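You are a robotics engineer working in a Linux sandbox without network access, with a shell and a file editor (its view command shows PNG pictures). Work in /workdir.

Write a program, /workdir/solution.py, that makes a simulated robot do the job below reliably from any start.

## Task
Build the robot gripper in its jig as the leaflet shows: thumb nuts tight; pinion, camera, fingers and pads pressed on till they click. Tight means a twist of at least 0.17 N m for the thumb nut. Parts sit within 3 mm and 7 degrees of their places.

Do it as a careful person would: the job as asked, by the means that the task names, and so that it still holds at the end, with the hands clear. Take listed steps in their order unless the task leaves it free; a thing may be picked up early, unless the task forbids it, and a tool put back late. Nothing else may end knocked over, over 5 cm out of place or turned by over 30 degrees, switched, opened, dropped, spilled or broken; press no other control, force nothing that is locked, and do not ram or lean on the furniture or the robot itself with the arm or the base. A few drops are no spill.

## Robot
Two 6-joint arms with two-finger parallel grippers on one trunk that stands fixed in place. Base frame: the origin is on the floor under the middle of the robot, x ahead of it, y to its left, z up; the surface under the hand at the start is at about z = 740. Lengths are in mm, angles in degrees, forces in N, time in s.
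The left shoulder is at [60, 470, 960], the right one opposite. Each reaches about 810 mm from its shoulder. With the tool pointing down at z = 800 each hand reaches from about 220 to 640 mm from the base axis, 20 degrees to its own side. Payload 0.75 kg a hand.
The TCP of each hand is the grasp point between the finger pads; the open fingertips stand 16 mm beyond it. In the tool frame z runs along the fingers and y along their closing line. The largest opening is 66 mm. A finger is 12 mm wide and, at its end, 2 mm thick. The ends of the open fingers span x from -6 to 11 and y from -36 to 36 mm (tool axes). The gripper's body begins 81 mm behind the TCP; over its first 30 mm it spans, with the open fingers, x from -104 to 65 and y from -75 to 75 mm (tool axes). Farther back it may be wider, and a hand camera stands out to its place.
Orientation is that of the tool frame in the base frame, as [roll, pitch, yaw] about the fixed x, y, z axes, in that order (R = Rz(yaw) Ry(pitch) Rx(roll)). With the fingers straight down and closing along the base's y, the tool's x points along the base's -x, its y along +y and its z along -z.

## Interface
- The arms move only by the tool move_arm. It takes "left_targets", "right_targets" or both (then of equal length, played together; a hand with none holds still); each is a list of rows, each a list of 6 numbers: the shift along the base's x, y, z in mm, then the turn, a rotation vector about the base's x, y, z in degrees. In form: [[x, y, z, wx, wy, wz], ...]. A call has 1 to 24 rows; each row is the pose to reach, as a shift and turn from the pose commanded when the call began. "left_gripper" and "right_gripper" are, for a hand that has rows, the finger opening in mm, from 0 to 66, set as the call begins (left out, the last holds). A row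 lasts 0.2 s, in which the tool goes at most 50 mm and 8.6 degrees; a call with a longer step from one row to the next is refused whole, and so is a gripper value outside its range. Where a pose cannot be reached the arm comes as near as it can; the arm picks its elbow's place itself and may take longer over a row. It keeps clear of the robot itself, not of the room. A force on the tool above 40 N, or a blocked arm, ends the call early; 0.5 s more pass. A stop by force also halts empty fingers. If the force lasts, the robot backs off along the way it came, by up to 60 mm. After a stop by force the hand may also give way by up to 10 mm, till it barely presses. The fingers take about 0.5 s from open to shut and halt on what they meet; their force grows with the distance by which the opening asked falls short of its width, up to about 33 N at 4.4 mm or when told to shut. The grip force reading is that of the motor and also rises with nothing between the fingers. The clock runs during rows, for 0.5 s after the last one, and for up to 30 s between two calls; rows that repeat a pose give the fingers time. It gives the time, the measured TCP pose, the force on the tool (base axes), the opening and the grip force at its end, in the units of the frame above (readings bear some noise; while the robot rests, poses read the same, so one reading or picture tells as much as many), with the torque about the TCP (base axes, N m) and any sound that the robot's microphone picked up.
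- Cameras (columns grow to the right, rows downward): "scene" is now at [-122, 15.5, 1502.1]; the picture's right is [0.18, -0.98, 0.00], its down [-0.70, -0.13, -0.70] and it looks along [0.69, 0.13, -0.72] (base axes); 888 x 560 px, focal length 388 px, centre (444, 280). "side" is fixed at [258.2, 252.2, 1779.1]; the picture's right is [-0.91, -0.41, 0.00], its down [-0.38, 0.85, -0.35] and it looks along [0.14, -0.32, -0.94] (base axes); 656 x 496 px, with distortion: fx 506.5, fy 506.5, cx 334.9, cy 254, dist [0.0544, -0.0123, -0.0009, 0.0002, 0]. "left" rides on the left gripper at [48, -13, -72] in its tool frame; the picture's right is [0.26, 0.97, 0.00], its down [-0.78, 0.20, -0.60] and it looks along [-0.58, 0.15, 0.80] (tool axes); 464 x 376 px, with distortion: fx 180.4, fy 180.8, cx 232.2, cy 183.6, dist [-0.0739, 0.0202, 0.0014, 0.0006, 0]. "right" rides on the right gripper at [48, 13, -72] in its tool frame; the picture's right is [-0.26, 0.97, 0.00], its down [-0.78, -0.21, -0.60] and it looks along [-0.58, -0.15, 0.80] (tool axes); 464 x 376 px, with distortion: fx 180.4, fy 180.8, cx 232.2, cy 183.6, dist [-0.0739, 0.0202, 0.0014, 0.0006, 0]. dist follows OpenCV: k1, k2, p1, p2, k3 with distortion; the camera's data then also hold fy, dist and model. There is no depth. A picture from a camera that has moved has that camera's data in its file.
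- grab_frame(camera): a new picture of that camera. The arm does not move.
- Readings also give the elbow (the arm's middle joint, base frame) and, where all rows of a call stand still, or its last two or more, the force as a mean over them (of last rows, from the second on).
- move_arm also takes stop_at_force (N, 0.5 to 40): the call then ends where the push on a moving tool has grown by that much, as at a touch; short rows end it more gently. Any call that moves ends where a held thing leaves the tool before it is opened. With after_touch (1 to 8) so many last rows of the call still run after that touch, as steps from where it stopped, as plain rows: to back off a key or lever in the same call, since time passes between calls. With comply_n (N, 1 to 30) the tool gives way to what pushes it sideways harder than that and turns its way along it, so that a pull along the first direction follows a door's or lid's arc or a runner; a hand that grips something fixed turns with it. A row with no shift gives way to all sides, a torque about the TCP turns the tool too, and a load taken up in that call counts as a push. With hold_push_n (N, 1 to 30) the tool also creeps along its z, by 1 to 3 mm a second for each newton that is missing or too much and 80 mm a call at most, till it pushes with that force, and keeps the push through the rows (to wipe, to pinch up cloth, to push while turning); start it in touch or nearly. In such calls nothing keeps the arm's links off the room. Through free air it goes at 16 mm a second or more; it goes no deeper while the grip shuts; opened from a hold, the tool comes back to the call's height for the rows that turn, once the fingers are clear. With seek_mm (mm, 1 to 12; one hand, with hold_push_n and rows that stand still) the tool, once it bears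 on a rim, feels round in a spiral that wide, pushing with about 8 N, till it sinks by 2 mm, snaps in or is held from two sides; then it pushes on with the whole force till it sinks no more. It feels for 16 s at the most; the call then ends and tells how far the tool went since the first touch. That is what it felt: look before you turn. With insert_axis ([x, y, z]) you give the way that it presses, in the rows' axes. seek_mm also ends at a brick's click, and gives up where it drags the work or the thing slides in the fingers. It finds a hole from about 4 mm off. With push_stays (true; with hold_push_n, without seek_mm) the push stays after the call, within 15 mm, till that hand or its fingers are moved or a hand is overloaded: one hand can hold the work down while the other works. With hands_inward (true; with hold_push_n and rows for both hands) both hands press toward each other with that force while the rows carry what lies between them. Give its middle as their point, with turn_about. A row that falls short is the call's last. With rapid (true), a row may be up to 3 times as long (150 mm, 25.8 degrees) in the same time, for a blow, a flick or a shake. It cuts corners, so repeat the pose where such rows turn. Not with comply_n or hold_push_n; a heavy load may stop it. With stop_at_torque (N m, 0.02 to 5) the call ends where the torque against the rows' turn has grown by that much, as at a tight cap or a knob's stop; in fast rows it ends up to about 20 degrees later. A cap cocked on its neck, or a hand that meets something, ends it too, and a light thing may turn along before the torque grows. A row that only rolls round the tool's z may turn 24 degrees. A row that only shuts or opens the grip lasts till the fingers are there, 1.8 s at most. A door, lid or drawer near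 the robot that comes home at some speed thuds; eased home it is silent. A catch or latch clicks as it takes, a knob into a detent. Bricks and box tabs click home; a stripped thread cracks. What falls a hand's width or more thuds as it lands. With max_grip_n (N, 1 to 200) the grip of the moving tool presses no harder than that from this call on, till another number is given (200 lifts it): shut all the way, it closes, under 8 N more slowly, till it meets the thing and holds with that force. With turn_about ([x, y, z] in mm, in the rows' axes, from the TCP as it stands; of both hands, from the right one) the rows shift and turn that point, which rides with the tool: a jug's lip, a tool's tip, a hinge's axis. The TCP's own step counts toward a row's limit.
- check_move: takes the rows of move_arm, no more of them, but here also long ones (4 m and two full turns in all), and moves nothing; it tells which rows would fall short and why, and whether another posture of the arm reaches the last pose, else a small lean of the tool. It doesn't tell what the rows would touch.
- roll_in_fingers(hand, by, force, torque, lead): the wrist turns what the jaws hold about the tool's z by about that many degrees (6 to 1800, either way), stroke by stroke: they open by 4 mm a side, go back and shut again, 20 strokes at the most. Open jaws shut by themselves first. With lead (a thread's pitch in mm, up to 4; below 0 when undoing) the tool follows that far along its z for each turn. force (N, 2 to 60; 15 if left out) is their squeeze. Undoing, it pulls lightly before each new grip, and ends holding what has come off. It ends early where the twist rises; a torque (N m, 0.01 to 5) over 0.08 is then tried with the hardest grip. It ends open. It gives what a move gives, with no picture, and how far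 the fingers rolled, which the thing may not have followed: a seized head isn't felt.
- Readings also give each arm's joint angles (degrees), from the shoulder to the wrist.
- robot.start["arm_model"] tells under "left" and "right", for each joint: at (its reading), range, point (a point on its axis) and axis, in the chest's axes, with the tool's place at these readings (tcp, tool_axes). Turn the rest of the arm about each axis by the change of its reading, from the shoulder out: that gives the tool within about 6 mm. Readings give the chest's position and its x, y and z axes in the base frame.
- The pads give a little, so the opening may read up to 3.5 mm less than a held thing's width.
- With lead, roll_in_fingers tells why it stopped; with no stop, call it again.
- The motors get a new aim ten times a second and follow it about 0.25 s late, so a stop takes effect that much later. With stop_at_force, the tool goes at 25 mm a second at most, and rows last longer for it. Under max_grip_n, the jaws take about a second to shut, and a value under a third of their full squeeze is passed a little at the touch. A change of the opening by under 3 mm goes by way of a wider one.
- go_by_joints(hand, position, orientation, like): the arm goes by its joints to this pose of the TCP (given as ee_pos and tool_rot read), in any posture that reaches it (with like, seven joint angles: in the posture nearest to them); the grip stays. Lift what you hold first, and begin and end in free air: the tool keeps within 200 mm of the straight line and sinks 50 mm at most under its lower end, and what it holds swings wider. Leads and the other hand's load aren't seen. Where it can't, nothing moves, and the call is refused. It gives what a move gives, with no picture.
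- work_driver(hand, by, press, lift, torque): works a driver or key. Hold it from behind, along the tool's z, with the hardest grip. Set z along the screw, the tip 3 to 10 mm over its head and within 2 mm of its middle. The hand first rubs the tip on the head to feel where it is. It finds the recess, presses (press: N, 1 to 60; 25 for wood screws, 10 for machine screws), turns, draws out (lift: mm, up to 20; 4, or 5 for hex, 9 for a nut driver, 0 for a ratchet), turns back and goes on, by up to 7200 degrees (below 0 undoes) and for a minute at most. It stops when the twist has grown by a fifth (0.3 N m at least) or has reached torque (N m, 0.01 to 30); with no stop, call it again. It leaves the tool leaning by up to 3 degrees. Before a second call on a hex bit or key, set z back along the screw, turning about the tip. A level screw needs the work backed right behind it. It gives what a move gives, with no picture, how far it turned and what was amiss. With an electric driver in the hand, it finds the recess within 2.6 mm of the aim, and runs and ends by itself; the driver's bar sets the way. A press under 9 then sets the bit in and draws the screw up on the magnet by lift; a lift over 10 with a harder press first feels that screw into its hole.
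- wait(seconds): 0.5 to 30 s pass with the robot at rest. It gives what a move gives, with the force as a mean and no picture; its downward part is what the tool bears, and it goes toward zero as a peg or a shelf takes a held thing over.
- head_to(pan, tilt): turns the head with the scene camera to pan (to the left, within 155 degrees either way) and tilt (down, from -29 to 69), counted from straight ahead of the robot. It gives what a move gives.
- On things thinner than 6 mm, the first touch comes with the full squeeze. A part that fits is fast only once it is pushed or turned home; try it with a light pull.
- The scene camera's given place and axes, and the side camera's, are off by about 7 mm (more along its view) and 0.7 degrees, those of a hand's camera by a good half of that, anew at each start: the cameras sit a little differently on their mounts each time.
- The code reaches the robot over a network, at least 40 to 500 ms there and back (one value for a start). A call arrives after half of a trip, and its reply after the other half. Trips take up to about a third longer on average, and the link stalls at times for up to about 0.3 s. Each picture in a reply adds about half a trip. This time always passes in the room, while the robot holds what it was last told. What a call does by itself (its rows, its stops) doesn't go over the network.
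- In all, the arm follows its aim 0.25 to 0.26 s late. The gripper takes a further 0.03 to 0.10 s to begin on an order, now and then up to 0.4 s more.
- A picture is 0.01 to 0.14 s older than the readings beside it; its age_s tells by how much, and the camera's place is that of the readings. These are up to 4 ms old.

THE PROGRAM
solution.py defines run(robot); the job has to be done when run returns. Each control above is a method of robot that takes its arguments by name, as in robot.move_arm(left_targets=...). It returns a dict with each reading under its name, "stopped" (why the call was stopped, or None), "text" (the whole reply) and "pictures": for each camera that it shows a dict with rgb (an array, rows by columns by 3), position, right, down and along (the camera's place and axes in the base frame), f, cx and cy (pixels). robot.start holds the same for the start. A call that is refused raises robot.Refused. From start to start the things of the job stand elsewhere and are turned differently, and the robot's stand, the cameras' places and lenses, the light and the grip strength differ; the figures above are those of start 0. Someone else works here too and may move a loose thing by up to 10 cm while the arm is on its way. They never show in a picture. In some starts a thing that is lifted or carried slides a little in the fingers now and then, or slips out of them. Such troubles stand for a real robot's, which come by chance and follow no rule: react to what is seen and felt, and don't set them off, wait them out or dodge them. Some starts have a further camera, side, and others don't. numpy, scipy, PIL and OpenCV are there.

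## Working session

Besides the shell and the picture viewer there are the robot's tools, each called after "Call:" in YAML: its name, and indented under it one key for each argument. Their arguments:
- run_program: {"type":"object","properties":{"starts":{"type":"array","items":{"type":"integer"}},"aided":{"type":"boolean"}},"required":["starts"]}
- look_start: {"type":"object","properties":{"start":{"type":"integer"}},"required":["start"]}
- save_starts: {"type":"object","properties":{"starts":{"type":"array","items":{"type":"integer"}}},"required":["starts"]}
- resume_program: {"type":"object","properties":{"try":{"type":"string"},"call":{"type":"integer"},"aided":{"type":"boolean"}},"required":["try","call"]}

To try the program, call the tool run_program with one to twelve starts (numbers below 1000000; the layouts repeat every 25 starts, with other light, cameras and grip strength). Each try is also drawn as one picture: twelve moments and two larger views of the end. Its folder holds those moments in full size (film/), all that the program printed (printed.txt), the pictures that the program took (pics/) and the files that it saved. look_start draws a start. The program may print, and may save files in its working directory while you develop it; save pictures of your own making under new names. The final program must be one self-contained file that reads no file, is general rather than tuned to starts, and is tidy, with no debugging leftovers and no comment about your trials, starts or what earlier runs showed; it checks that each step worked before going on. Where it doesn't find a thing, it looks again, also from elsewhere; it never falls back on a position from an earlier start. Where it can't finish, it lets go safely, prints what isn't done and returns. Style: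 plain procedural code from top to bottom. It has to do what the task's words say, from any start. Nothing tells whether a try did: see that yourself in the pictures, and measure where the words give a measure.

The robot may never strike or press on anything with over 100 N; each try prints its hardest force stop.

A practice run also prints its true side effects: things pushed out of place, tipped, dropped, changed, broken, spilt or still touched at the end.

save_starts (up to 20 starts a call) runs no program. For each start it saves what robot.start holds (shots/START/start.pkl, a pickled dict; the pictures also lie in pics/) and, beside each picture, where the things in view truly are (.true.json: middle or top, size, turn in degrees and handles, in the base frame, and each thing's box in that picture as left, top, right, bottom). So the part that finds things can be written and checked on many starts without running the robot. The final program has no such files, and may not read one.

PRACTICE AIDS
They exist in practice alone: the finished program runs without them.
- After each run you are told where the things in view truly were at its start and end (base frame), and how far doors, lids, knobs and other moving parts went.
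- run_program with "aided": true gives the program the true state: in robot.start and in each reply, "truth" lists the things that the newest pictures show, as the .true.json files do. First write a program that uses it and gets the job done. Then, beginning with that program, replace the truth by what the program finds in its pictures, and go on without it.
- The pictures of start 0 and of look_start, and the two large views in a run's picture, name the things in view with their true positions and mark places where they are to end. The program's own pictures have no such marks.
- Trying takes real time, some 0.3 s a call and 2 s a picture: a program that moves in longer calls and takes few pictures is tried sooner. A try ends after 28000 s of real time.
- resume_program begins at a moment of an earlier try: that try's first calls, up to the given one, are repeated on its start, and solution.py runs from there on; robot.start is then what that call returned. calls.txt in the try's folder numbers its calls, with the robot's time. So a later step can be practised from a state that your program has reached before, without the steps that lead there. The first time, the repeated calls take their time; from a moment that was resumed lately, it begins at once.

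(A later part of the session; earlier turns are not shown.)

```bash
cd /workdir && cat dev/src/i_work.py | grep -v "^\s*log"
```

```text
# ---------------------------------------------------------------- looking for parts

def look(arm, *bodies):
    view = snap(arm)
    return [track([view], body) for body in bodies]


def mean_fit(views, body):
    return np.mean([fit for fit in [observe(view, body) for view in views] if fit is not None] or 0)


def unsettle(part, scale):
    """Allows for a sudden shift of a part in the fingers, on the table or with its rack; tells if it can shift."""
    if any(part is arm.held for arm in world.arms):
        loosen(part, scale * np.array([3, 0.3, 3, 1.5, 5, 1.5]), part.parent.T @ frame(TIP))
    elif part.parent is world.table:
        loosen(part, scale * np.array([3, 3, 0, 0, 0, 3]), frame(part.T[:3, 3]))
    elif part in world.parts and rack_under(part):
        loosen(rack_under(part), [2.5 * scale, 0, 0, 0, 0, 0])
    else:
        return False
    return True


def track(views, body):
    """Observes a body in some pictures and gives its mean fit; where that is poor, it tries a shifted pose too."""
    before = save_state()
    fit, best = mean_fit(views, body), save_state()
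    for scale, enough in ((1.0, 0.85), (2.5, 0.7)):
        if fit < enough:
            load_state(before)
            if unsettle(body, scale) and (shifted := mean_fit(views, body)) > max(fit + 0.1, 0.45 + 0.05 * scale):
                fit, best = shifted, save_state()
            load_state(best)
    return fit


def survey(parts, fallen=False, whim=0.0):
    """Looks over the table with both hands."""
    views = []
    for arm in world.arms:
        park(other_arm(arm))
        for ahead, aside in ((-245, 90), (-245, 240), (-245, 390), (-115, 400), (-115, 270), (-115, 140),
                             (10, 150), (10, 280), (10, 410)):
            spot = world.jig.T[:3, 3] + [ahead, aside * arm.side, 120] + whim * RANDOM.uniform([-40, -40, 10], 50)
            poses = [frame(spot, leaning(0, lean)) for lean in (-10, 0, 10, 20, 30, 40)]
            poses = (T for T in poses
                     if within_limits(joints_for(arm, T)) and hand_room(arm, T, 66, obstacles(arm), 20) >= 20)
            if go_to_look(arm, next(poses, None)):
                view = snap(arm)
                observe(view, world.jig)
                views.append(keep_view(view))
    identify(views, parts, fallen)


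def some_points(part, T):
    return apply(T, part.shape.probes[::len(part.shape.probes) // 24 + 1])


def close_views(part):
    """Pictures of a part's place from two sides, by a hand that can see it."""
    views = []
    for arm in sorted(world.arms, key=lambda arm: -arm.side * part.T[1, 3]):
        park(other_arm(arm))
        for elevation in (60, 42):
            eyes = [view.T[:3, 3] for view in views]
            T = viewpoint(arm, some_points(part, part.T), [part], eyes, elevation=elevation)
            if go_to_look(arm, T):
                views.append(keep_view(snap(arm)))
        if views:
            break
    return views


def locate(part):
    """Looks for a part where it was last seen, and then all over the table, until it has seen it from close by."""
    for attempt in range(4):
        fallen = part.touched or attempt > 1
        if not part.known:
            survey([other for other in world.parts if not other.known], fallen, 1.0)
        expected = part.T
        if part.known:
            identify(close_views(part), [part], fallen)
        if part.known and (apart(part.kind, expected, part.T)[0] < 25 or attempt == 3):
            part.at_seat = False
            return
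    raise Trouble(f"the {part.kind} is nowhere to be seen")


# ---------------------------------------------------------------- taking and setting down

def lower(arm, wanted):
    """Brings the fingertips down to a pose, or onto what lies just over it, by steps that grow smaller."""
    trim, stalls = np.zeros(6), 0
    for attempt in range(20):
        step, slack = offset(arm.tool.T @ frame(TIP), wanted @ frame(TIP)), 1 + attempt / 25
        beside = np.linalg.norm(step[:2]) > 1.7 * slack + max(-step[2], 0) / 4
        if beside or np.linalg.norm(step[3:]) > 1.3 * slack or step[2] > 2.5:
            glide(arm, [nudged(raised(wanted, height), trim) for height in (15, 8)])
            trim, stalls = trim + offset(arm.tool.T, raised(wanted, 8)) / 3, 0
        elif step[2] < (-3.5 if stalls > 2 else -1.2 * slack):
            before = arm.tool.T
            sink(arm, step[:3] * [1, 1, 0.5] - 0.7 * UP)
            stalls = (stalls + 1) * (before[2, 3] - arm.tool.T[2, 3] < 0.3)
        else:
            return
    raise Trouble(f"the {arm.hand} hand did not get to its place")


def take(part, hop):
    """Grips a part where it is."""
    arm = hop.arm
    opening = opening_at(arm, part, part.T @ hop.hold, hop.width)[0]
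    above = top_of(part.shape, part.T) - bottom_of(fingers_shape(opening), part.T @ hop.hold)
    travel(arm, raised(part.T @ hop.hold, above + 25), opening)
    fits = look(arm, part)
    for height in [above + 8] + [8] * int(above > 14):
        glide(arm, [raised(part.T @ hop.hold, height)])
        fits += look(arm, part)
        if max(fits[-2:]) < 0.45 or fits[-1] < 0.3:
            raise Trouble(f"the {part.kind} is not where it was")
    part.touched = True
    lower(arm, part.T @ hop.hold)
    grip(arm, 0)
    if abs(arm.opening - hop.width + 1.2) > 2.8:
        grip(arm, opening)
        raise Trouble(f"the {part.kind} was not gripped")
    arm.held, arm.width, arm.taken_at = part, hop.width, part.T
    hang(part, arm.tool, np.array([0.6, 0.6, 0.3, 1, 1, 1]) * spin_mask(part))
    part.local[1, 3] -= (part.local @ hop.hold)[1, 3]


def pick(part, hop):
    lies_still(part, hop.start)
    park(other_arm(hop.arm))
    take(part, hop)
    glide(hop.arm, [raised(hop.arm.tool.T, 20)])
    if look(hop.arm, part)[0] < 0.4:
        raise Trouble(f"the {part.kind} does not sit well in the hand")


def let_go(arm, spare):
    part, width = arm.held, arm.opening + 1
    relax(arm)
    hang(part, world.table, np.array([0.7, 0.7, 0.7, 1.5, 1.5, 1.5]) * spin_mask(part))
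    arm.held = None
    grip(arm, width + spare)
    glide(arm, [raised(arm.tool.T, top_of(part.shape, part.T) - bottom_of(arm.tool.shape, arm.tool.T) + 15)])


def release_pose(arm, goal):
    """The tool pose that brings what it holds to a goal, or as near as the table lets the hand come."""
    T = goal @ inverse(arm.held.local)
    return raised(T, max(TABLE - bottom_of(arm.tool.shape, T), TABLE + 5 - bottom_of(arm.palm.shape, T), 0))


def put_down(arm, goal):
    part = arm.held
    travel(arm, raised(release_pose(arm, goal), 25))
    look(arm, part)
    T = release_pose(arm, goal)
    glide(arm, [raised(T, 6)])
    sink(arm, min((T @ part.local - part.T)[2, 3] - 3, -1.2) * UP)
    let_go(arm, opening_at(arm, part, arm.tool.T, arm.width)[0] - arm.width)
    lies_still(part, part.T)
    part.at_seat = False
    if look(arm, part)[0] < 0.45:
        raise Trouble(f"the {part.kind} did not stay where it was put")


def drag_nearer(part):
    """Draws a part that no hand can grip over the table, with the fingertips pressed lightly on it."""
    arm, T, shift = plan_drag(part)
    touch, part.touched = inverse(part.T) @ T, True
    park(other_arm(arm))
    travel(arm, raised(T, 30), 30)
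    look(arm, part)
    glide(arm, [raised(part.T @ touch, 12)], 0)
    lower(arm, part.T @ touch)
    push = push_offset(arm, apply(arm.tool.T, TIP), 4)
    stations = [joints_for(arm, frame(share * shift) @ part.T @ touch) for share in np.linspace(0.1, 1, 10)]
    drive(arm, [aim + push for aim in [arm.aim] + aims_through(arm, stations)], rest=2, pace=0.12)
    lies_still(part, frame(shift) @ part.T)
    glide(arm, [raised(arm.tool.T, 30)])


def resting_place(arm):
    """Where on the table a hand can set down what it holds."""
    part = arm.held
    poses = np.array([standing(*spot, TABLE, yaw) @ rests_of(part.kind)[0]
                      for spot in free_spots(part) for yaw in range(0, 360, 15)])
    tools = poses @ inverse(part.local)
    cost = strain(arm, tools) + np.linalg.norm(poses[:, :3, 3] - part.T[:3, 3], axis=1) / 200
    for k in np.argsort(cost)[:40]:
        if cost[k] + crowding(arm, part, poses[k], tools[k], arm.width, 2) < 8:
            return poses[k]
    return arm.taken_at


# ---------------------------------------------------------------- looking at the work

def blind_sides(part):
    """An eye in line with the racks cannot tell how far they have slid."""
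    return [seat_pose(part)[:3, 3] + 200 * world.housing.T[:3, 0]] * (rack_under(part) is not None)


def post_watcher(arm, part, eyes=()):
    """Sends the other hand to where its camera sees the part and its seat from a further side."""
    watcher, poses = other_arm(arm), [over_seat(part, height) for height in (0, part.seat.mouth, part.seat.mouth + 35)]
    shunned = [limb for T in poses for limb in limbs(arm, joints_for(arm, T @ inverse(part.local)), arm.opening)[:3]]
    low = part.shape.probes[part.shape.probes[:, 2] < 13]
    sides = [apply(poses[1] @ inverse(part.local), arm.camera.local[:3, 3])]
    if watcher in eyes:
        sides.append(watcher.camera.T[:3, 3])
    T = viewpoint(watcher, apply(raised(poses[1], 4), low[::len(low) // 20 + 1]), [part, arm.tool, arm.palm],
                  sides + blind_sides(part), shunned)
    return [watcher, arm] if go_to_look(watcher, T) or watcher in eyes else [arm]


def allow_play(part):
    """A built part may have shifted a little in its seat, and a rack may have slid."""
    home, angle = part.seat.local.copy(), 1 / part.shape.radius / DEG
    if part is rack_under(part):
        home[0, 3] = part.local[0, 3]
        loosen(part, [0.3, 0, 0, 0.3, 0, 0])
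    play = 0.2 if part.seat.fixing else 0.4
    stray(part, home, spin_mask(part) * [play, play, 0.3, 0.15 * angle, 0.15 * angle, play * angle], 0.88)


def follow_work(views, base, slid):
    """Finds all that has been built in some pictures; a base that rides on a rack may have slid with it."""
    built, rack = [part for part in world.parts if part.built], rack_under(base)
    stray(world.housing, frame((0, 0, 7)), [0.7, 0.7, 0.05, 0.02, 0.02, 0.4], 0.96)
    for part in built:
        allow_play(part)
    if rack:
        loosen(rack, [slid, 0.2, 0, 0.4, 0.15, 0])
    refresh()
    company = [world.jig] + [part for part in built if not rack or rack_under(part) is not rack]
    for view in views:
        observe(view, world.housing, company=company)
    if rack:
        track(views, base)


def watch(eyes, part, slid=1.2):
    """Pictures of a part and of what it goes on."""
    views = [snap(arm) for arm in eyes][::-1]
    follow_work(views, part.seat.base, slid)
    return views


def check_seat(part, views):
    """Notes whether the pictures show a part at its seat, and whether it is down in it or stuck above."""
    hang(part, part.seat.base, np.zeros(6))
    before, tried, play = save_state(), [], [2 * (part is rack_under(part)), 0, 0, 0, 0, 0]
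    for height in np.arange(0, max(part.seat.mouth, 11) + 2, 4):
        suppose(part, part.seat.base, over_seat(part, height), spin_mask(part) * [0.8, 0.8, 1.6, 2.5, 2.5, 1.5] + play)
        tried.append(Record(fit=mean_fit(views, part), height=height_of(part), lift=lift_of(part), T=part.T))
        load_state(before)
    free = max(tried, key=lambda guess: guess.fit * (guess.height > -2.5))
    rest = np.clip(free.height, 0, THREAD) if part.seat.fixing == "screw" else 0
    suppose(part, part.seat.base, over_seat(part, rest), spin_mask(part) * [0.6, 0.6, 0.5, 0.4, 0.4, 1.2] + play)
    fit = track(views, part)
    part.located = max(fit, free.fit) > (0.52 if part.seated else 0.62)
    part.seated = part.located and (fit > free.fit - 0.05 or free.lift < rest + 3.6)
    if not part.seated:
        load_state(before)
        lies_still(part, free.T if part.located else part.T)


def inspect(part):
    """Looks at a part's seat with both hands, and from other sides if the part does not show."""
    sides, seated, part.known = blind_sides(part), part.seated, True
    for _ in range(2):
        arms, eyes, part.seated = RANDOM.permutation(world.arms), [], seated
        park(arms[1])
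        for arm in arms:
            if_stuck = Record(shape=part.shape, T=over_seat(part, part.seat.mouth), halo=-50.0)
            T = viewpoint(arm, some_points(part, over_seat(part, 6)), [part], sides, [if_stuck], RANDOM.uniform(30, 45))
            if go_to_look(arm, T):
                eyes, sides = eyes + [arm], sides + [arm.camera.T[:3, 3]]
        check_seat(part, watch(eyes, part))
        if part.located:
            break


# ---------------------------------------------------------------- fitting a part

def radial(arm, step):
    return np.r_[about(2, -arm.q[0]) @ step[:3], step[3:]]


def hover(arm, part, eyes, rim, aside):
    """Steps down to just over a rim and gives the step that is left."""
    loosen(part, [0.3, 0.1, 0.3, 0.3, 1.2, 0.3], arm.tool.T @ frame(TIP))
    way = height_of(part) - rim + 1
    for stair in range(7):
        step = offset(part.T, nudged(over_seat(part, rim), aside))
        if stair and (step[2] > -3.5 or way < 0):
            break
        down = max(-step[2] / 2, 1.2)
        sink(arm, np.r_[step[:2], -down])
        way -= down
        if stair == 0:
            track(watch(eyes, part, 0.2), part)
    return step


def land(arm, part, rim, step):
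    """Sets a part down and tells whether it passed the rim. Pressed on a rim, it slides away from the shoulder."""
    for down in (max(-step[2], 0), 1.25):
        sink(arm, np.r_[step[:2], -down], 5)
        step = offset(part.T, over_seat(part, rim))
        if step[2] > 2.5 or step[:3] @ about(2, arm.q[0])[:, 0] < -0.9:
            break
    return step[2] > 2.5


def bear_down(arm, point, depth, force):
    """Lowers the tool by some depth and then presses with a force."""
    way = np.clip((joints_near(arm, raised(arm.tool.T, -3), arm.q) - arm.q) / 0.04, -1, 1)
    aim = aim_for(arm, joints_near(arm, raised(arm.tool.T, -depth), arm.q), way)
    drive(arm, [aim, aim + push_offset(arm, point, force)][int(depth == 0):], rest=2, pace=0.12)


def clicked():
    return "snap" in world.heard or "click" in world.heard


def look_after_push(arm, part, eyes):
    """Sees how a part lies after a push that may have shifted it in the fingers."""
    loosen(part, [0.7, 0.4, 0.7, 1, 1.5, 1], arm.tool.T @ frame(TIP))
    track(watch(eyes, part), part)


def slide_down(arm, part, short):
    """Lowers a part along its guide, step by step, until it is at a height or is held up."""
    for _ in range(12):
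        step, height = offset(part.T, over_seat(part, short)), height_of(part)
        if step[2] > -0.4 or np.linalg.norm(step[:2]) > 3:
            break
        down = min(1.5 - step[2], 6)
        sink(arm, np.r_[step[:2], -down])
        if height - height_of(part) < down / 2:
            break


def press_home(arm, part, eyes, short):
    """Pushes a part down its guide to a height, or until it clicks; tells whether it got there."""
    snaps = part.seat.fixing == "click"
    slide_down(arm, part, short)
    for force in (0.5, 2) + (4, 6.5, 9, 12) * snaps:
        left = height_of(part) - short
        if (clicked() if snaps else left < 1.2) or force > 3 and left > 6:
            break
        bear_down(arm, part.T[:3, 3], np.clip(left, 0, 4) * (force < 3), force)
    relax(arm)
    look_after_push(arm, part, eyes)
    return clicked() if snaps else lift_of(part) < np.clip(part.seat.mouth - 2.5, 3, short + 3)


def ease_home(arm, part, eyes, short):
    """Takes a part that has passed the rim home. Where it catches on the way, it is lifted a little and levelled."""
    if part.kind in PLATES:
        look_after_push(arm, part, eyes)
        if lift_of(part) > part.seat.mouth - 0.5:
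            return False
    for attempt in range(4):
        if press_home(arm, part, eyes, short):
            return True
        lift, aside = lift_of(part), np.r_[attempt * RANDOM.uniform(-0.5, 0.5, 2), 0, 0, 0, 0]
        if lift > part.seat.mouth - 7 or attempt == 3:
            return False
        glide(arm, [nudged(over_seat(part, lift + up), aside) @ inverse(part.local) for up in (5, 2.5)])


def engage(arm, part, eyes):
    """Brings a part into its seat. Where it comes to rest on a rim, it is lifted and aimed a little differently."""
    rim, trim, misses, fresh = part.seat.mouth, np.zeros(6), 0, 0
    for attempt in range(20):
        short, room = shortfall(arm, part, seat_pose(part) @ inverse(part.local), arm.width)
        in_reach = within_limits(joints_for(arm, over_seat(part, rim + 11) @ inverse(part.local)))
        if misses > 7 or room < -4 or not in_reach:
            break
        if fresh == 0:
            glide(arm, [over_seat(part, rim + 15) @ inverse(part.local)])
            track(watch(eyes, part), part)
            eyes, fresh = post_watcher(arm, part, eyes), 4
            track(watch(eyes[:1], part, 0.2), part)
        shy = [-0.6 * (part is not rack_under(part)), 0] + min(misses, 3) * RANDOM.uniform([-0.35, -0.3], [0.2, 0.3])
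        aside = np.r_[about(2, arm.q[0])[:, :2] @ shy, 0, 0, 0]
        glide(arm, [nudged(over_seat(part, rim + height), aside + trim) @ inverse(part.local) for height in (19, 11)])
        trim += offset(part.T, nudged(over_seat(part, rim + 11), aside)) / (attempt + 3)
        step, slack, fresh = hover(arm, part, eyes, rim, aside), 1 + (attempt - misses) / 20, fresh - 1
        if (step[2] < -4.5 or np.linalg.norm(step[:2]) + abs(step[5]) * DEG * part.shape.radius > 1.4 * slack
                or np.linalg.norm(step[3:]) > max(1.5, 40 / part.shape.radius) * slack):
            continue
        if land(arm, part, rim, step) and ease_home(arm, part, eyes, short):
            return eyes
        misses, fresh = misses + 1, 0
    raise Trouble(f"the {part.kind} did not find its place")


def slide_home(arm, part, beyond):
    """Slides a held part with its rack along the housing, to a little beyond its place if it springs back."""
    for _ in range(10):
        error = rack_error(part) + beyond
        if abs(error) < 0.7:
            break
        shift = np.copysign(np.clip(abs(error), 1.2, 2.5), error) * world.housing.T[:3, 0]
        drive(arm, [aim_at(arm, nudged(chain(arm.hand, arm.aim)[0], np.r_[shift, 0, 0, 0]), arm.aim)], rest=1)


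def leave_seated(arm, part, eyes, beyond=0.0):
    slide_home(arm, part, beyond)
    let_go(arm, 7)
    check_seat(part, watch(eyes, part))
    if not part.seated:
        raise Trouble(f"the {part.kind} is not in its seat")


def fit(arm, part):
    part.tried = True
    travel(arm, over_seat(part, max(part.seat.mouth, 11) + 28) @ inverse(part.local))
    world.heard, part.at_seat = "", True
    eyes = engage(arm, part, post_watcher(arm, part))
    part.seated = True
    leave_seated(arm, part, eyes)


def centre_rack(part):
    """Takes hold of a seated part again and slides it, for as long as its rack is off its place."""
    beyond = 0.0
    for attempt in range(6):
        if abs(rack_error(part)) < (1.1 if part.kind.endswith("pad") else 1.6) + 0.2 * attempt:
            return
        beyond += np.clip(rack_error(part), -2, 2) * (0.7 if attempt else 0.25)
        hop = plan_hop(part, attempt // 3)
        hop.hold = inverse(part.T) @ hop.start @ hop.hold
        park(other_arm(hop.arm))
        take(part, hop)
        eyes = post_watcher(hop.arm, part)
        track(watch(eyes, part), part)
        leave_seated(hop.arm, part, eyes, beyond)
    raise Trouble(f"the {part.kind} is off its place along the housing")


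# ---------------------------------------------------------------- screwing

def widest_stroke(part):
    """The arm that can turn a nut farthest in one go, and its tool poses about the nut, in clockwise order."""
    strokes, axis = [], frame(seat_pose(part)[:3, 3])
    for lean, arm in itertools.product(range(20, 50, 5), world.arms):
        poses, heading = [], heading_to(arm, axis[:3, 3])
        for swing in np.arange(75, -76, -7.5):
            R = leaning(heading + swing, lean)
            T = frame(17 * UP - R @ [2, 0, 7], R)
            q = joints_for(arm, raised(axis, THREAD) @ T)
            easy = within_limits(q) and q[1] < 63 and q[2] > 38 and q[4] > 20
            poses = poses + [T] if easy and hand_room(arm, axis @ T, 38, things_around(part), 3) >= 3 else []
            strokes.append((len(poses) - lean / 9, arm, poses))
    arm, poses = max(strokes, key=lambda stroke: stroke[0])[1:]
    if len(poses) < 4:
        raise Trouble("there is no room to turn the thumb nut")
    return arm, poses


def twists(arm, stations, count):
    """Takes the hand through a stroke; gives the twist at its last stations in N m, by how far the wrist lags."""
    readings = []
    for leg in np.split(np.array(stations), range(max(len(stations) - count, 0) + 1, len(stations))):
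        go(arm, leg)
        lag = leg[-1] - arm.q
        readings.append((lag[5] + lag[3] * np.cos(arm.q[4] * DEG)) * STIFFNESS[5] / -arm.tool.T[2, 2])
    return readings


def nut_height(arm, part):
    """How far a nut still is above its seat."""
    views = watch([arm], part)
    suppose(part, part.seat.base, over_seat(part, np.clip(height_of(part), 0, THREAD)), [0.2, 0.2, 1.5, 1, 1, 0])
    seen = mean_fit(views, part)
    if seen < 0.5:
        raise Trouble("the thumb nut is not on its stud")
    return height_of(part)


def tighten(part):
    """Runs a nut down stroke by stroke. The jaws squeeze so hard that they slip on it only past the twist asked for."""
    arm, stroke = widest_stroke(part)
    park(other_arm(arm))
    travel(arm, raised(frame(part.T[:3, 3]) @ stroke[0], 30), 38)
    height = nut_height(arm, part)
    lower(arm, frame(part.T[:3, 3]) @ stroke[0])
    idle, peaks = twists(arm, [joints_for(arm, frame(part.T[:3, 3]) @ T) for T in stroke[1:]], 4), []
    for count in range(650 // len(stroke)):
        axis = frame(over_seat(part, np.clip(height, 0, THREAD))[:3, 3])
        go(arm, [joints_for(arm, axis @ T) for T in stroke[-2::-1]], rest=1)
        if count % 2 == 0:
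            height = nut_height(arm, part)
        grip(arm, 0, 28)
        if abs(arm.opening - 23) > 2.5:
            grip(arm, 38)
            raise Trouble("the thumb nut was not gripped")
        stations = [joints_for(arm, raised(axis, -2.5 if height > 5 else -0.7) @ T) for T in stroke[1:]]
        readings = twists(arm, stations, 4 if height < 3.2 or peaks else 1)
        drive(arm, [aim_for(arm, arm.q, 0)], 38, rest=2, max_grip_n=200)
        peaks.append(max(readings) - np.median(idle))
        if peaks[-1] < (0.13 if height < 3.2 else 0.2):
            idle, peaks = idle + readings, []
        if len(peaks) > 7 or len(peaks) > 2 and np.mean(peaks[-3:]) > 0.19:
            break
    glide(arm, [raised(arm.tool.T, 30)])
    if nut_height(arm, part) > 2.7 or len(peaks) < 3 or max(peaks) < 0.17:
        raise Trouble("the thumb nut did not get tight")
    print(f"A thumb nut is tight at {max(peaks):.2f} N m.")
```

```bash
cd /workdir && grep -l "left the tool" runs/*/log.txt | while read f; do echo "$f"; grep -A1 -B2 "left the tool" $f | cut -c1-200; done; sed -n 740,762p runs/036_start223/calls.txt | tr '\n' ';'; ls runs/036_start223/pics | wc -l
```

```text
runs/020_start2/log.txt
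[1217]    obs 189 l battery 0.81 [-0.31  0.46 -0.4   0.58  0.35  0.46]
[1217]   in hand [ 0.18 -0.12  5.25 -0.14 -0.16 -0.4 ] 16.9
[1217] SOUND stopped in row 12 (left hand): the held thing left the tool; the commanded pose is now the measured one
[1220] SHORT time_s: 1220.4
--
chest axes: [[1.0, 0.0, 0.0], [0.0, 1.0, 0.0], [0.0, 0.0, 1.0]]
head pan, tilt: [-7.7, 47.6]
stopped in row 12 (left hand): the held thing left the tool; the commanded pose is now the measured one
[1220] Traceback (most recent call last):
runs/028_start0/log.txt
[2774]    obs 339 l thumb nut 0.84 [ 0.16 -0.19  0.33  0.61  0.41  0.2 ]
[2774]   in hand [ 0.11 -0.65  0.02 -0.82 -0.61 -0.07] 22.1
[2776] SOUND stopped in row 12 (left hand): the held thing left the tool; the commanded pose is now the measured one
[2778] TROUBLE the thumb nut slipped out
runs/028_start18/log.txt
[4699]   twist 10 20 op 23.2 8.9 lag [-0.13  0.37 -1.51  0.34  0.96 -1.31] 0.049 [0.17, 0.0, 0.19] [-10.9, -14.6, 1.6]
[4719]   twist 10 20 op 18.6 9.2 lag [-0.58  0.21 -1.46 -0.31  0.29 -0.07] -0.074 [0.02, 0.1, -0.07] [3.9, 1.1, 1.7]
[4719] SOUND stopped in row 1 (right hand): the held thing left the tool; the commanded pose is now the measured one
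[4720] SHORT [ 50.39  60.07  41.06 -39.61  62.36  72.64] [ 50.39  58.69  40.54 -40.1   62.31  72.64] [ 50.15  60.31  39.8  -39.94  62.59  72.52]
runs/028_start9/log.txt
[1353]   lowered 5 [ 0.15  0.08 -1.24  0.03  0.06  0.21]
[1357] TROUBLE the cover slipped out
[1357] SOUND stopped in row 1 (left hand): the held thing left the tool; the commanded pose is now the measured one
[1358] SHORT [-23.9   55.54  55.43   8.3   49.75 -24.34] [-23.9   51.17  53.9    8.06  52.65 -23.71] [-23.9   55.48  55.33   8.18  49.82 -24.33]
runs/029_start2/log.txt
[464]   lowered 6 [-0.15  0.74 -1.15 -0.23  0.04  0.06]
[468] TROUBLE the servo slipped out
[470] SOUND stopped in row 3 (right hand): the held thing left the tool; the commanded pose is now the measured one
[471] SHORT [ 59.91  47.97  64.85  13.63  44.89 135.14] [ 15.42 -20.63 126.57  -2.68  60.16  -6.21] [ 59.96  46.89  66.11  13.2   44.93 133.74]
--
[1692]    obs 326 r cover 0.88 [ 0.18  0.05 -0.02 -0.04  0.18 -0.  ]
[1701]   lowered 6 [-2.11 -0.19 -0.77  0.    0.05  0.2 ]
[1703] SOUND stopped in row 6 (right hand): the held thing left the tool; the commanded pose is now the measured one
[1706] TROUBLE the cover slipped out
runs/031_start11/log.txt
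[402]   in hand [-1.4  -0.57 -0.29  0.06  0.28 -0.14] 39.4
[404] TROUBLE the servo slipped out
[404] SOUND stopped in row 3 (right hand): the held thing left the tool; the commanded pose is now the measured one
[405] SHORT [  59.19   39.52   74.73  -12.87   45.32 -145.38] [ 13.54 -20.77 126.18   2.64  62.63  -1.71] [  58.97   38.73   75.35  -13.15   45.64 -144.16]
runs/031_start26/log.txt
[582]    obs 104 r deck 0.81 [ 0.17  0.22 -0.2   0.01 -0.03 -0.02]
[595]   lowered 9 [-1.16 -0.83 -0.41 -0.49  0.43 -0.05]
[596] SOUND stopped in row 7 (right hand): the held thing left the tool; the commanded pose is now the measured one
[599] TROUBLE the deck slipped out
--
[2977]   nut 0.79 [-0.06 -0.06  0.9  -0.   -0.17] [(556.0, 8.0, 827.0, -104.0), (556.0, -136.0, 828.0, 33.0)]
[2990]   twist 20 op 21.1 31.3 lag [34, 6, 18, 10]
[3006] SOUND stopped in row 4 (right hand): the held thing left the tool; the commanded pose is now the measured one
[3008] SHORT [ 42.07  51.24  55.52 -33.61  65.53  79.73] [ 44.05  54.69  47.44 -33.29  72.98  86.03] [ 42.04  54.6   48.55 -33.89  72.47  86.32]
--
[3020]    obs 448 r thumb nut 0.86 [-0.1  -0.15 -0.03 -0.13 -0.42 -0.04]
[3020]   nut 0.86 [-0.05 -0.05  0.79 -0.14 -0.38] [(555.0, 8.0, 827.0, -104.0), (556.0, -136.0, 827.0, -68.0)]
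[3022] SOUND stopped in row 23 (right hand): the held thing left the tool; the commanded pose is now the measured one
[3027] SHORT [ 24.82  59.62  39.39  28.8   80.58 -89.11] [ 43.09  48.29  59.97 -33.29  60.11  75.04] [ 41.66  48.02  61.24 -33.84  58.58  74.7 ]
[3035]   twist 20 op 0.0 24.3 lag [8, -5, 6, 11]
[3045] SOUND stopped in row 23 (right hand): the held thing left the tool; the commanded pose is now the measured one
[3050] SHORT [ 24.64  59.61  39.58  28.81  80.48 -89.38] [ 43.09  48.15  60.29 -33.23  59.71  75.07] [ 41.62  48.07  61.   -33.6   58.82  75.24]
--
[3066]    obs 449 r thumb nut 0.78 [-0.21 -0.19  0.26  0.11 -0.58 -0.07]
[3066]   nut 0.78 [-0.1  -0.06  0.95  0.09 -0.51] [(555.0, 7.0, 827.0, -105.0), (554.0, -137.0, 827.0, -73.0)]
[3068] SOUND stopped in row 23 (right hand): the held thing left the tool; the commanded pose is now the measured one
[3073] SHORT [ 24.82  59.75  39.18  28.74  80.78 -89.23] [ 43.16  48.37  59.85 -33.15  60.08  74.99] [ 41.57  48.61  60.13 -33.48  59.51  74.96]
[3081]   twist 20 op 0.0 24.2 lag [-1, 2, 7, 4]
[3091] SOUND stopped in row 23 (right hand): the held thing left the tool; the commanded pose is now the measured one
[3096] SHORT [ 24.77  59.61  39.4   28.7   80.5  -89.27] [ 43.1   48.1   60.35 -33.24  59.7   75.08] [ 41.55  48.28  60.7  -33.69  59.2   75.12]
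--
[3112]    obs 450 r thumb nut 0.72 [-0.25 -0.19  0.03 -0.06 -0.51 -0.07]
[3112]   nut 0.72 [-0.12 -0.06  0.89 -0.08 -0.43] [(555.0, 7.0, 827.0, -105.0), (554.0, -137.0, 827.0, -74.0)]
[3114] SOUND stopped in row 23 (right hand): the held thing left the tool; the commanded pose is now the measured one
[3120] SHORT [ 24.82  59.46  39.66  28.52  80.37 -89.16] [ 43.13  48.38  59.81 -33.06  60.09  74.84] [ 41.61  48.39  60.53 -33.69  59.41  75.32]
[3127]   twist 20 op 0.0 24.3 lag [8, -3, 4, 2]
[3142] SOUND stopped in row 4 (right hand): the held thing left the tool; the commanded pose is now the measured one
[3144] SHORT [ 41.54  48.16  61.07 -33.28  58.88  74.33] [ 43.68  51.03  54.64 -33.43  66.03  80.95] [ 41.48  50.49  56.6  -33.83  63.51  79.21]
--
[3158]    obs 451 r thumb nut 0.74 [-0.21 -0.19  0.16  0.03 -0.61 -0.07]
[3158]   nut 0.74 [-0.1  -0.06  0.97  0.   -0.53] [(555.0, 7.0, 827.0, -105.0), (554.0, -137.0, 827.0, -75.0)]
[3160] SOUND stopped in row 23 (right hand): the held thing left the tool; the commanded pose is now the measured one
[3165] SHORT [ 24.69  59.35  39.9   28.87  80.41 -89.47] [ 43.07  48.27  60.01 -32.99  59.91  74.81] [ 41.47  48.4   60.65 -33.49  58.83  74.82]
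[3173]   twist 20 op 0.0 24.0 lag [-3, 0, 3, 4]
[3183] SOUND stopped in row 23 (right hand): the held thing left the tool; the commanded pose is now the measured one
[3188] SHORT [ 24.84  59.69  39.31  28.46  80.72 -89.17] [ 43.11  48.05  60.45 -33.25  59.66  75.12] [ 41.6   48.2   60.96 -33.89  58.82  75.3 ]
--
[3204]    obs 452 r thumb nut 0.76 [-0.08 -0.18 -0.02 -0.09 -0.49 -0.04]
[3204]   nut 0.76 [-0.04 -0.05  0.85 -0.1  -0.45] [(555.0, 7.0, 827.0, -105.0), (554.0, -137.0, 827.0, -76.0)]
[3215] SOUND stopped in row 4 (right hand): the held thing left the tool; the commanded pose is now the measured one
[3216] SHORT [ 42.27  55.35  47.79 -33.71  72.72  84.7 ] [ 44.3   59.65  37.61 -32.85  81.22  90.13] [ 42.25  60.27  37.82 -33.47  81.03  89.43]
[3219]   twist 20 op 0.0 24.4 lag [41, 6, 24, 2]
[3228] SOUND stopped in row 23 (right hand): the held thing left the tool; the commanded pose is now the measured one
[3234] SHORT [ 24.69  59.23  40.1   28.72  80.2  -89.39] [ 43.11  48.04  60.5  -33.26  59.63  75.14] [ 41.56  48.14  61.02 -33.81  58.91  75.12]
--
[3250]   nut 0.73 [-0.09 -0.05  0.94  0.02 -0.4 ] [(556.0, 7.0, 827.0, -105.0), (555.0, -137.0, 827.0, -77.0)]
[3262]   twist 20 op 8.4 30.3 lag [29, 1, 16, -11]
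[3272] SOUND stopped in row 23 (right hand): the held thing left the tool; the commanded pose is now the measured one
[3277] SHORT [ 24.77  59.4   39.72  28.55  80.51 -89.19] [ 43.12  48.01  60.54 -33.26  59.62  75.15] [ 41.53  48.15  61.   -33.72  58.88  75.13]
--
[3293]    obs 454 r thumb nut 0.76 [-0.2  -0.18  0.1  -0.09 -0.53 -0.07]
[3293]   nut 0.76 [-0.1  -0.06  0.94 -0.11 -0.45] [(555.0, 7.0, 827.0, -104.0), (554.0, -137.0, 827.0, -78.0)]
[3304] SOUND stopped in row 4 (right hand): the held thing left the tool; the commanded pose is now the measured one
[3306] SHORT [ 42.4   55.    48.38 -33.8   72.49  85.25] [ 44.34  59.46  38.05 -32.96  81.    90.52] [ 42.28  59.82  38.6  -33.59  80.9   90.24]
runs/031_start45/log.txt
[356]    obs 69 l servo 0.83 [-1.21  0.58 -0.92  0.69  0.88  0.85]
[356]   in hand [ 0.49 -0.61 -0.78 -0.52 -0.07 -1.16] 39.4
[356] SOUND stopped in row 5 (left hand): the held thing left the tool; the commanded pose is now the measured one
[358] TROUBLE the servo slipped out
runs/031_start46/log.txt
[1818]    obs 317 l thumb nut 0.84 [-0.4   0.33  0.36  0.17  0.28  0.36]
[1818]   in hand [ 0.51 -0.4   0.63  0.14 -0.2  -0.06] 22.6
[1820] SOUND stopped in row 10 (left hand): the held thing left the tool; the commanded pose is now the measured one
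[1823] TROUBLE the thumb nut slipped out
runs/031_start8/log.txt
[972]   lowered 6 [-0.1  -0.05  0.47 -0.15  0.22  0.01]
[976] TROUBLE the pinion slipped out
[976] SOUND stopped in row 1 (right hand): the held thing left the tool; the commanded pose is now the measured one
[978] SHORT [ 68.78  49.3   69.82 -19.87  51.82  69.14] [ 68.78  44.71  68.63 -19.3   54.61  67.71] [ 68.78  49.27  69.82 -19.91  51.83  69.15]
--
[1025]   SLID pinion 1.0 0.75 0.95
[1025]   in hand [-2.78  0.11  1.99 -0.09 -2.03  0.17] 16.2
[1025] SOUND stopped in row 9 (right hand): the held thing left the tool; the commanded pose is now the measured one
[1028] TROUBLE the pinion slipped out
--
[2422]    obs 428 r cover 0.92 [-1.23 -0.61 -0.2  -0.04 -0.02 -0.1 ]
[2422]   in hand [ 1.04  0.61  1.14  0.98 -0.66 -0.18] 57.5
[2437] SOUND stopped in row 6 (right hand): the held thing left the tool; the commanded pose is now the measured one
[2439] TROUBLE the cover slipped out
runs/032_start2/log.txt
[166]    obs 35 l battery 0.81 [ 0.43  0.01  0.05 -0.11 -0.05  0.17]
[166]   in hand [-1.92 -0.06 -0.05  0.52  0.25  0.  ] 16.9
[166] SOUND stopped in row 15 (left hand): the held thing left the tool; the commanded pose is now the measured one
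[170] TROUBLE the battery slipped out
runs/032_start32/log.txt
[2654]    obs 379 r thumb nut 0.85 [ 0.24 -0.11 -2.82  0.44  0.44  0.04]
[2654]   nut 0.85 [ 0.14 -0.07  0.87  0.43  0.42] [(555.0, -38.0, 827.0, -66.0), (556.0, 106.0, 827.0, -47.0)]
[2665] SOUND stopped in row 4 (right hand): the held thing left the tool; the commanded pose is now the measured one
[2667] SHORT [ 48.39  52.77  55.6  -38.72  47.2   67.22] [ 50.2   56.1   48.05 -39.06  56.19  72.48] [ 49.12  56.31  48.43 -40.09  54.51  71.9 ]
runs/032_start40/log.txt
[428]    obs 78 l servo 0.89 [-0.16 -0.34  0.18 -0.23  0.11  0.03]
[428]   in hand [-0.12 -0.09 -0.66  0.01  0.   -0.16] 19.4
[430] SOUND stopped in row 10 (left hand): the held thing left the tool; the commanded pose is now the measured one
[432] TROUBLE the servo slipped out
runs/032_start44/log.txt
[1854]    obs 347 l thumb nut 0.88 [-0.44  0.49 -0.7  -0.57 -0.37  0.06]
[1854]   nut 0.88 [-0.28  0.25 -0.09 -0.55 -0.29] [(599.0, -154.0, 751.0, -90.0), (556.0, 107.0, 827.0, -57.0)]
[1864] SOUND stopped in row 4 (left hand): the held thing left the tool; the commanded pose is now the measured one
[1866] SHORT [-26.33  55.3   49.31 -39.52  67.52  81.6 ] [-23.94  59.34  39.81 -38.77  76.56  85.48] [-25.89  59.91  39.65 -39.1   76.55  85.08]
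--
[1895]    obs 348 l thumb nut 0.89 [-0.47  0.53  0.27 -0.56 -0.64  0.07]
[1895]   nut 0.89 [-0.3   0.27  0.27 -0.53 -0.55] [(599.0, -154.0, 751.0, -90.0), (555.0, 108.0, 827.0, -86.0)]
[1902] SOUND stopped in row 4 (left hand): the held thing left the tool; the commanded pose is now the measured one
[1904] SHORT [-28.    48.29  62.69 -39.65  52.69  72.19] [-25.04  51.19  56.17 -39.25  60.89  76.83] [-27.09  51.16  57.13 -40.11  59.64  77.22]
--
[1936]    obs 349 l thumb nut 0.89 [-0.35  0.34 -0.22 -0.55 -0.33  0.06]
[1936]   nut 0.89 [-0.22  0.17  0.07 -0.53 -0.27] [(599.0, -154.0, 751.0, -90.0), (556.0, 107.0, 827.0, -89.0)]
[1943] SOUND stopped in row 4 (left hand): the held thing left the tool; the commanded pose is now the measured one
[1945] SHORT [-27.69  48.33  62.64 -39.92  53.08  71.18] [-25.    50.84  56.87 -39.59  60.57  77.46] [-26.91  50.66  57.82 -40.41  59.89  77.98]
runs/032_start50/log.txt
[591]    obs 99 r deck 0.83 [ 0.12 -0.89 -0.07 -0.11  0.21 -0.02]
[591]   in hand [ 0.01  2.31  0.56  0.79 -0.78  0.18] 57.7
[591] SOUND stopped in row 4 (right hand): the held thing left the tool; the commanded pose is now the measured one
[594] TROUBLE the deck slipped out
runs/033_start52/log.txt
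[1387]    obs 285 l cover 0.83 [ 0.03 -0.08  0.1   0.2   0.34 -0.82]
[1387]   in hand [-1.    0.36  1.32 -0.32 -0.49  0.58] 5.2
[1387] SOUND stopped in row 5 (left hand): the held thing left the tool; the commanded pose is now the measured one
[1390] TROUBLE the cover slipped out
--
[1458]    obs 295 r cover 0.86 [ 0.04 -0.17 -0.41 -0.19 -0.3   0.24]
[1458]   in hand [ 1.2   2.37  1.45  0.49  0.14 -0.05] 57.4
[1458] SOUND stopped in row 5 (right hand): the held thing left the tool; the commanded pose is now the measured one
[1461] TROUBLE the cover slipped out
runs/033_start54/log.txt
[939] SOUND stopped in row 4 (right hand): the force on the tool passed its limit at 40 N (the readings are from after the stop); the commanded pose is now the measured one
[941] SHORT [ -5.57  25.81 134.85  92.72  29.81  31.13] [ -5.75  26.09 134.    93.    29.98  30.69] [ -5.76  25.57 134.78  92.86  30.19  30.59]
[943] SOUND stopped in row 6 (right hand): the held thing left the tool; the commanded pose is now the measured one
[945] TROUBLE the spacer slipped out
--
[1845]    obs 422 r cover 0.93 [-0.22  0.5   0.09  0.05  0.1  -0.09]
[1845]   in hand [ 0.22  0.66  1.13  0.13 -0.1   0.2 ] 57.4
[1845] SOUND stopped in row 5 (right hand): the held thing left the tool; the commanded pose is now the measured one
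[1848] TROUBLE the cover slipped out
runs/033_start64/log.txt
[1486]    obs 291 r thumb nut 0.85 [-1.04 -0.35  0.86 -0.24  0.32  0.22]
[1486]   in hand [ 1.57  0.81  0.59  0.59 -0.8   0.12] 22.4
[1487] SOUND stopped in row 9 (right hand): the held thing left the tool; the commanded pose is now the measured one
[1490] TROUBLE the thumb nut slipped out
runs/033_start67/log.txt
[1592]   in hand [ 0.7   0.06 -0.1   0.34 -0.56 -0.05] 22.8
[1594] TROUBLE the thumb nut slipped out
[1594] SOUND stopped in row 2 (right hand): the held thing left the tool; the commanded pose is now the measured one
[1595] SHORT [34.11 53.32 48.54 -0.3  62.52  4.98] [ 13.21 -21.12 126.85   1.38  64.03  -1.78] [33.96 52.61 49.07 -0.39 62.54  4.93]
--
[1694]   SLID thumb nut 1.0 0.51 0.74
[1694]   in hand [  0.18   3.41   6.08 -17.89  -2.93   0.26] 22.2
[1696] SOUND stopped in row 11 (right hand): the held thing left the tool; the commanded pose is now the measured one
[1699] TROUBLE the thumb nut slipped out
runs/033_start70/log.txt
[177]    obs 37 l battery 0.97 [-0.02 -0.13  0.41  0.03 -0.01 -0.03]
[182]   lowered 3 [ 0.16 -0.53 -1.17 -0.49 -0.62 -0.08]
[183] SOUND stopped in row 6 (left hand): the held thing left the tool; the commanded pose is now the measured one
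[186] TROUBLE the battery slipped out
runs/033_start75/log.txt
[1835]    obs 345 l cover 0.89 [ 0.19 -0.1   0.36  0.08 -0.26  0.02]
[1835]   in hand [ 0.05 -0.46 -0.7  -1.03 -0.59 -0.08] 57.6
[1835] SOUND stopped in row 5 (left hand): the held thing left the tool; the commanded pose is now the measured one
[1838] TROUBLE the cover slipped out
runs/037_start223/log.txt
[2083]    obs 182 l cover 0.9 [-0.23 -0.24 -0.14  0.09  0.04  0.01]
[2091]   lowered 5 [ 0.26 -0.   -1.42 -0.14 -0.04  0.03]
[2093] SOUND stopped in row 7 (left hand): the held thing left the tool; the commanded pose is now the measured one
[2095] TROUBLE the cover slipped out
740 1297.4 s grab_frame;741 1299.4 s move_arm;742 1299.6 s grab_frame;743 1301.1 s move_arm;744 1302.3 s move_arm;745 1303.4 s move_arm;746 1304.5 s move_arm;747 1306.1 s move_arm;748 1308.0 s move_arm;749 1308.1 s grab_frame;750 1309.9 s move_arm;751 1313.3 s move_arm;752 1317.9 s move_arm;753 1319.8 s move_arm;754 1319.9 s grab_frame;755 1320.2 s grab_frame;756 1323.3 s move_arm;757 1323.5 s grab_frame;758 1326.3 s move_arm;759 1327.4 s move_arm;760 1327.5 s grab_frame;761 1327.7 s grab_frame;762 1330.7 s move_arm;2238
```

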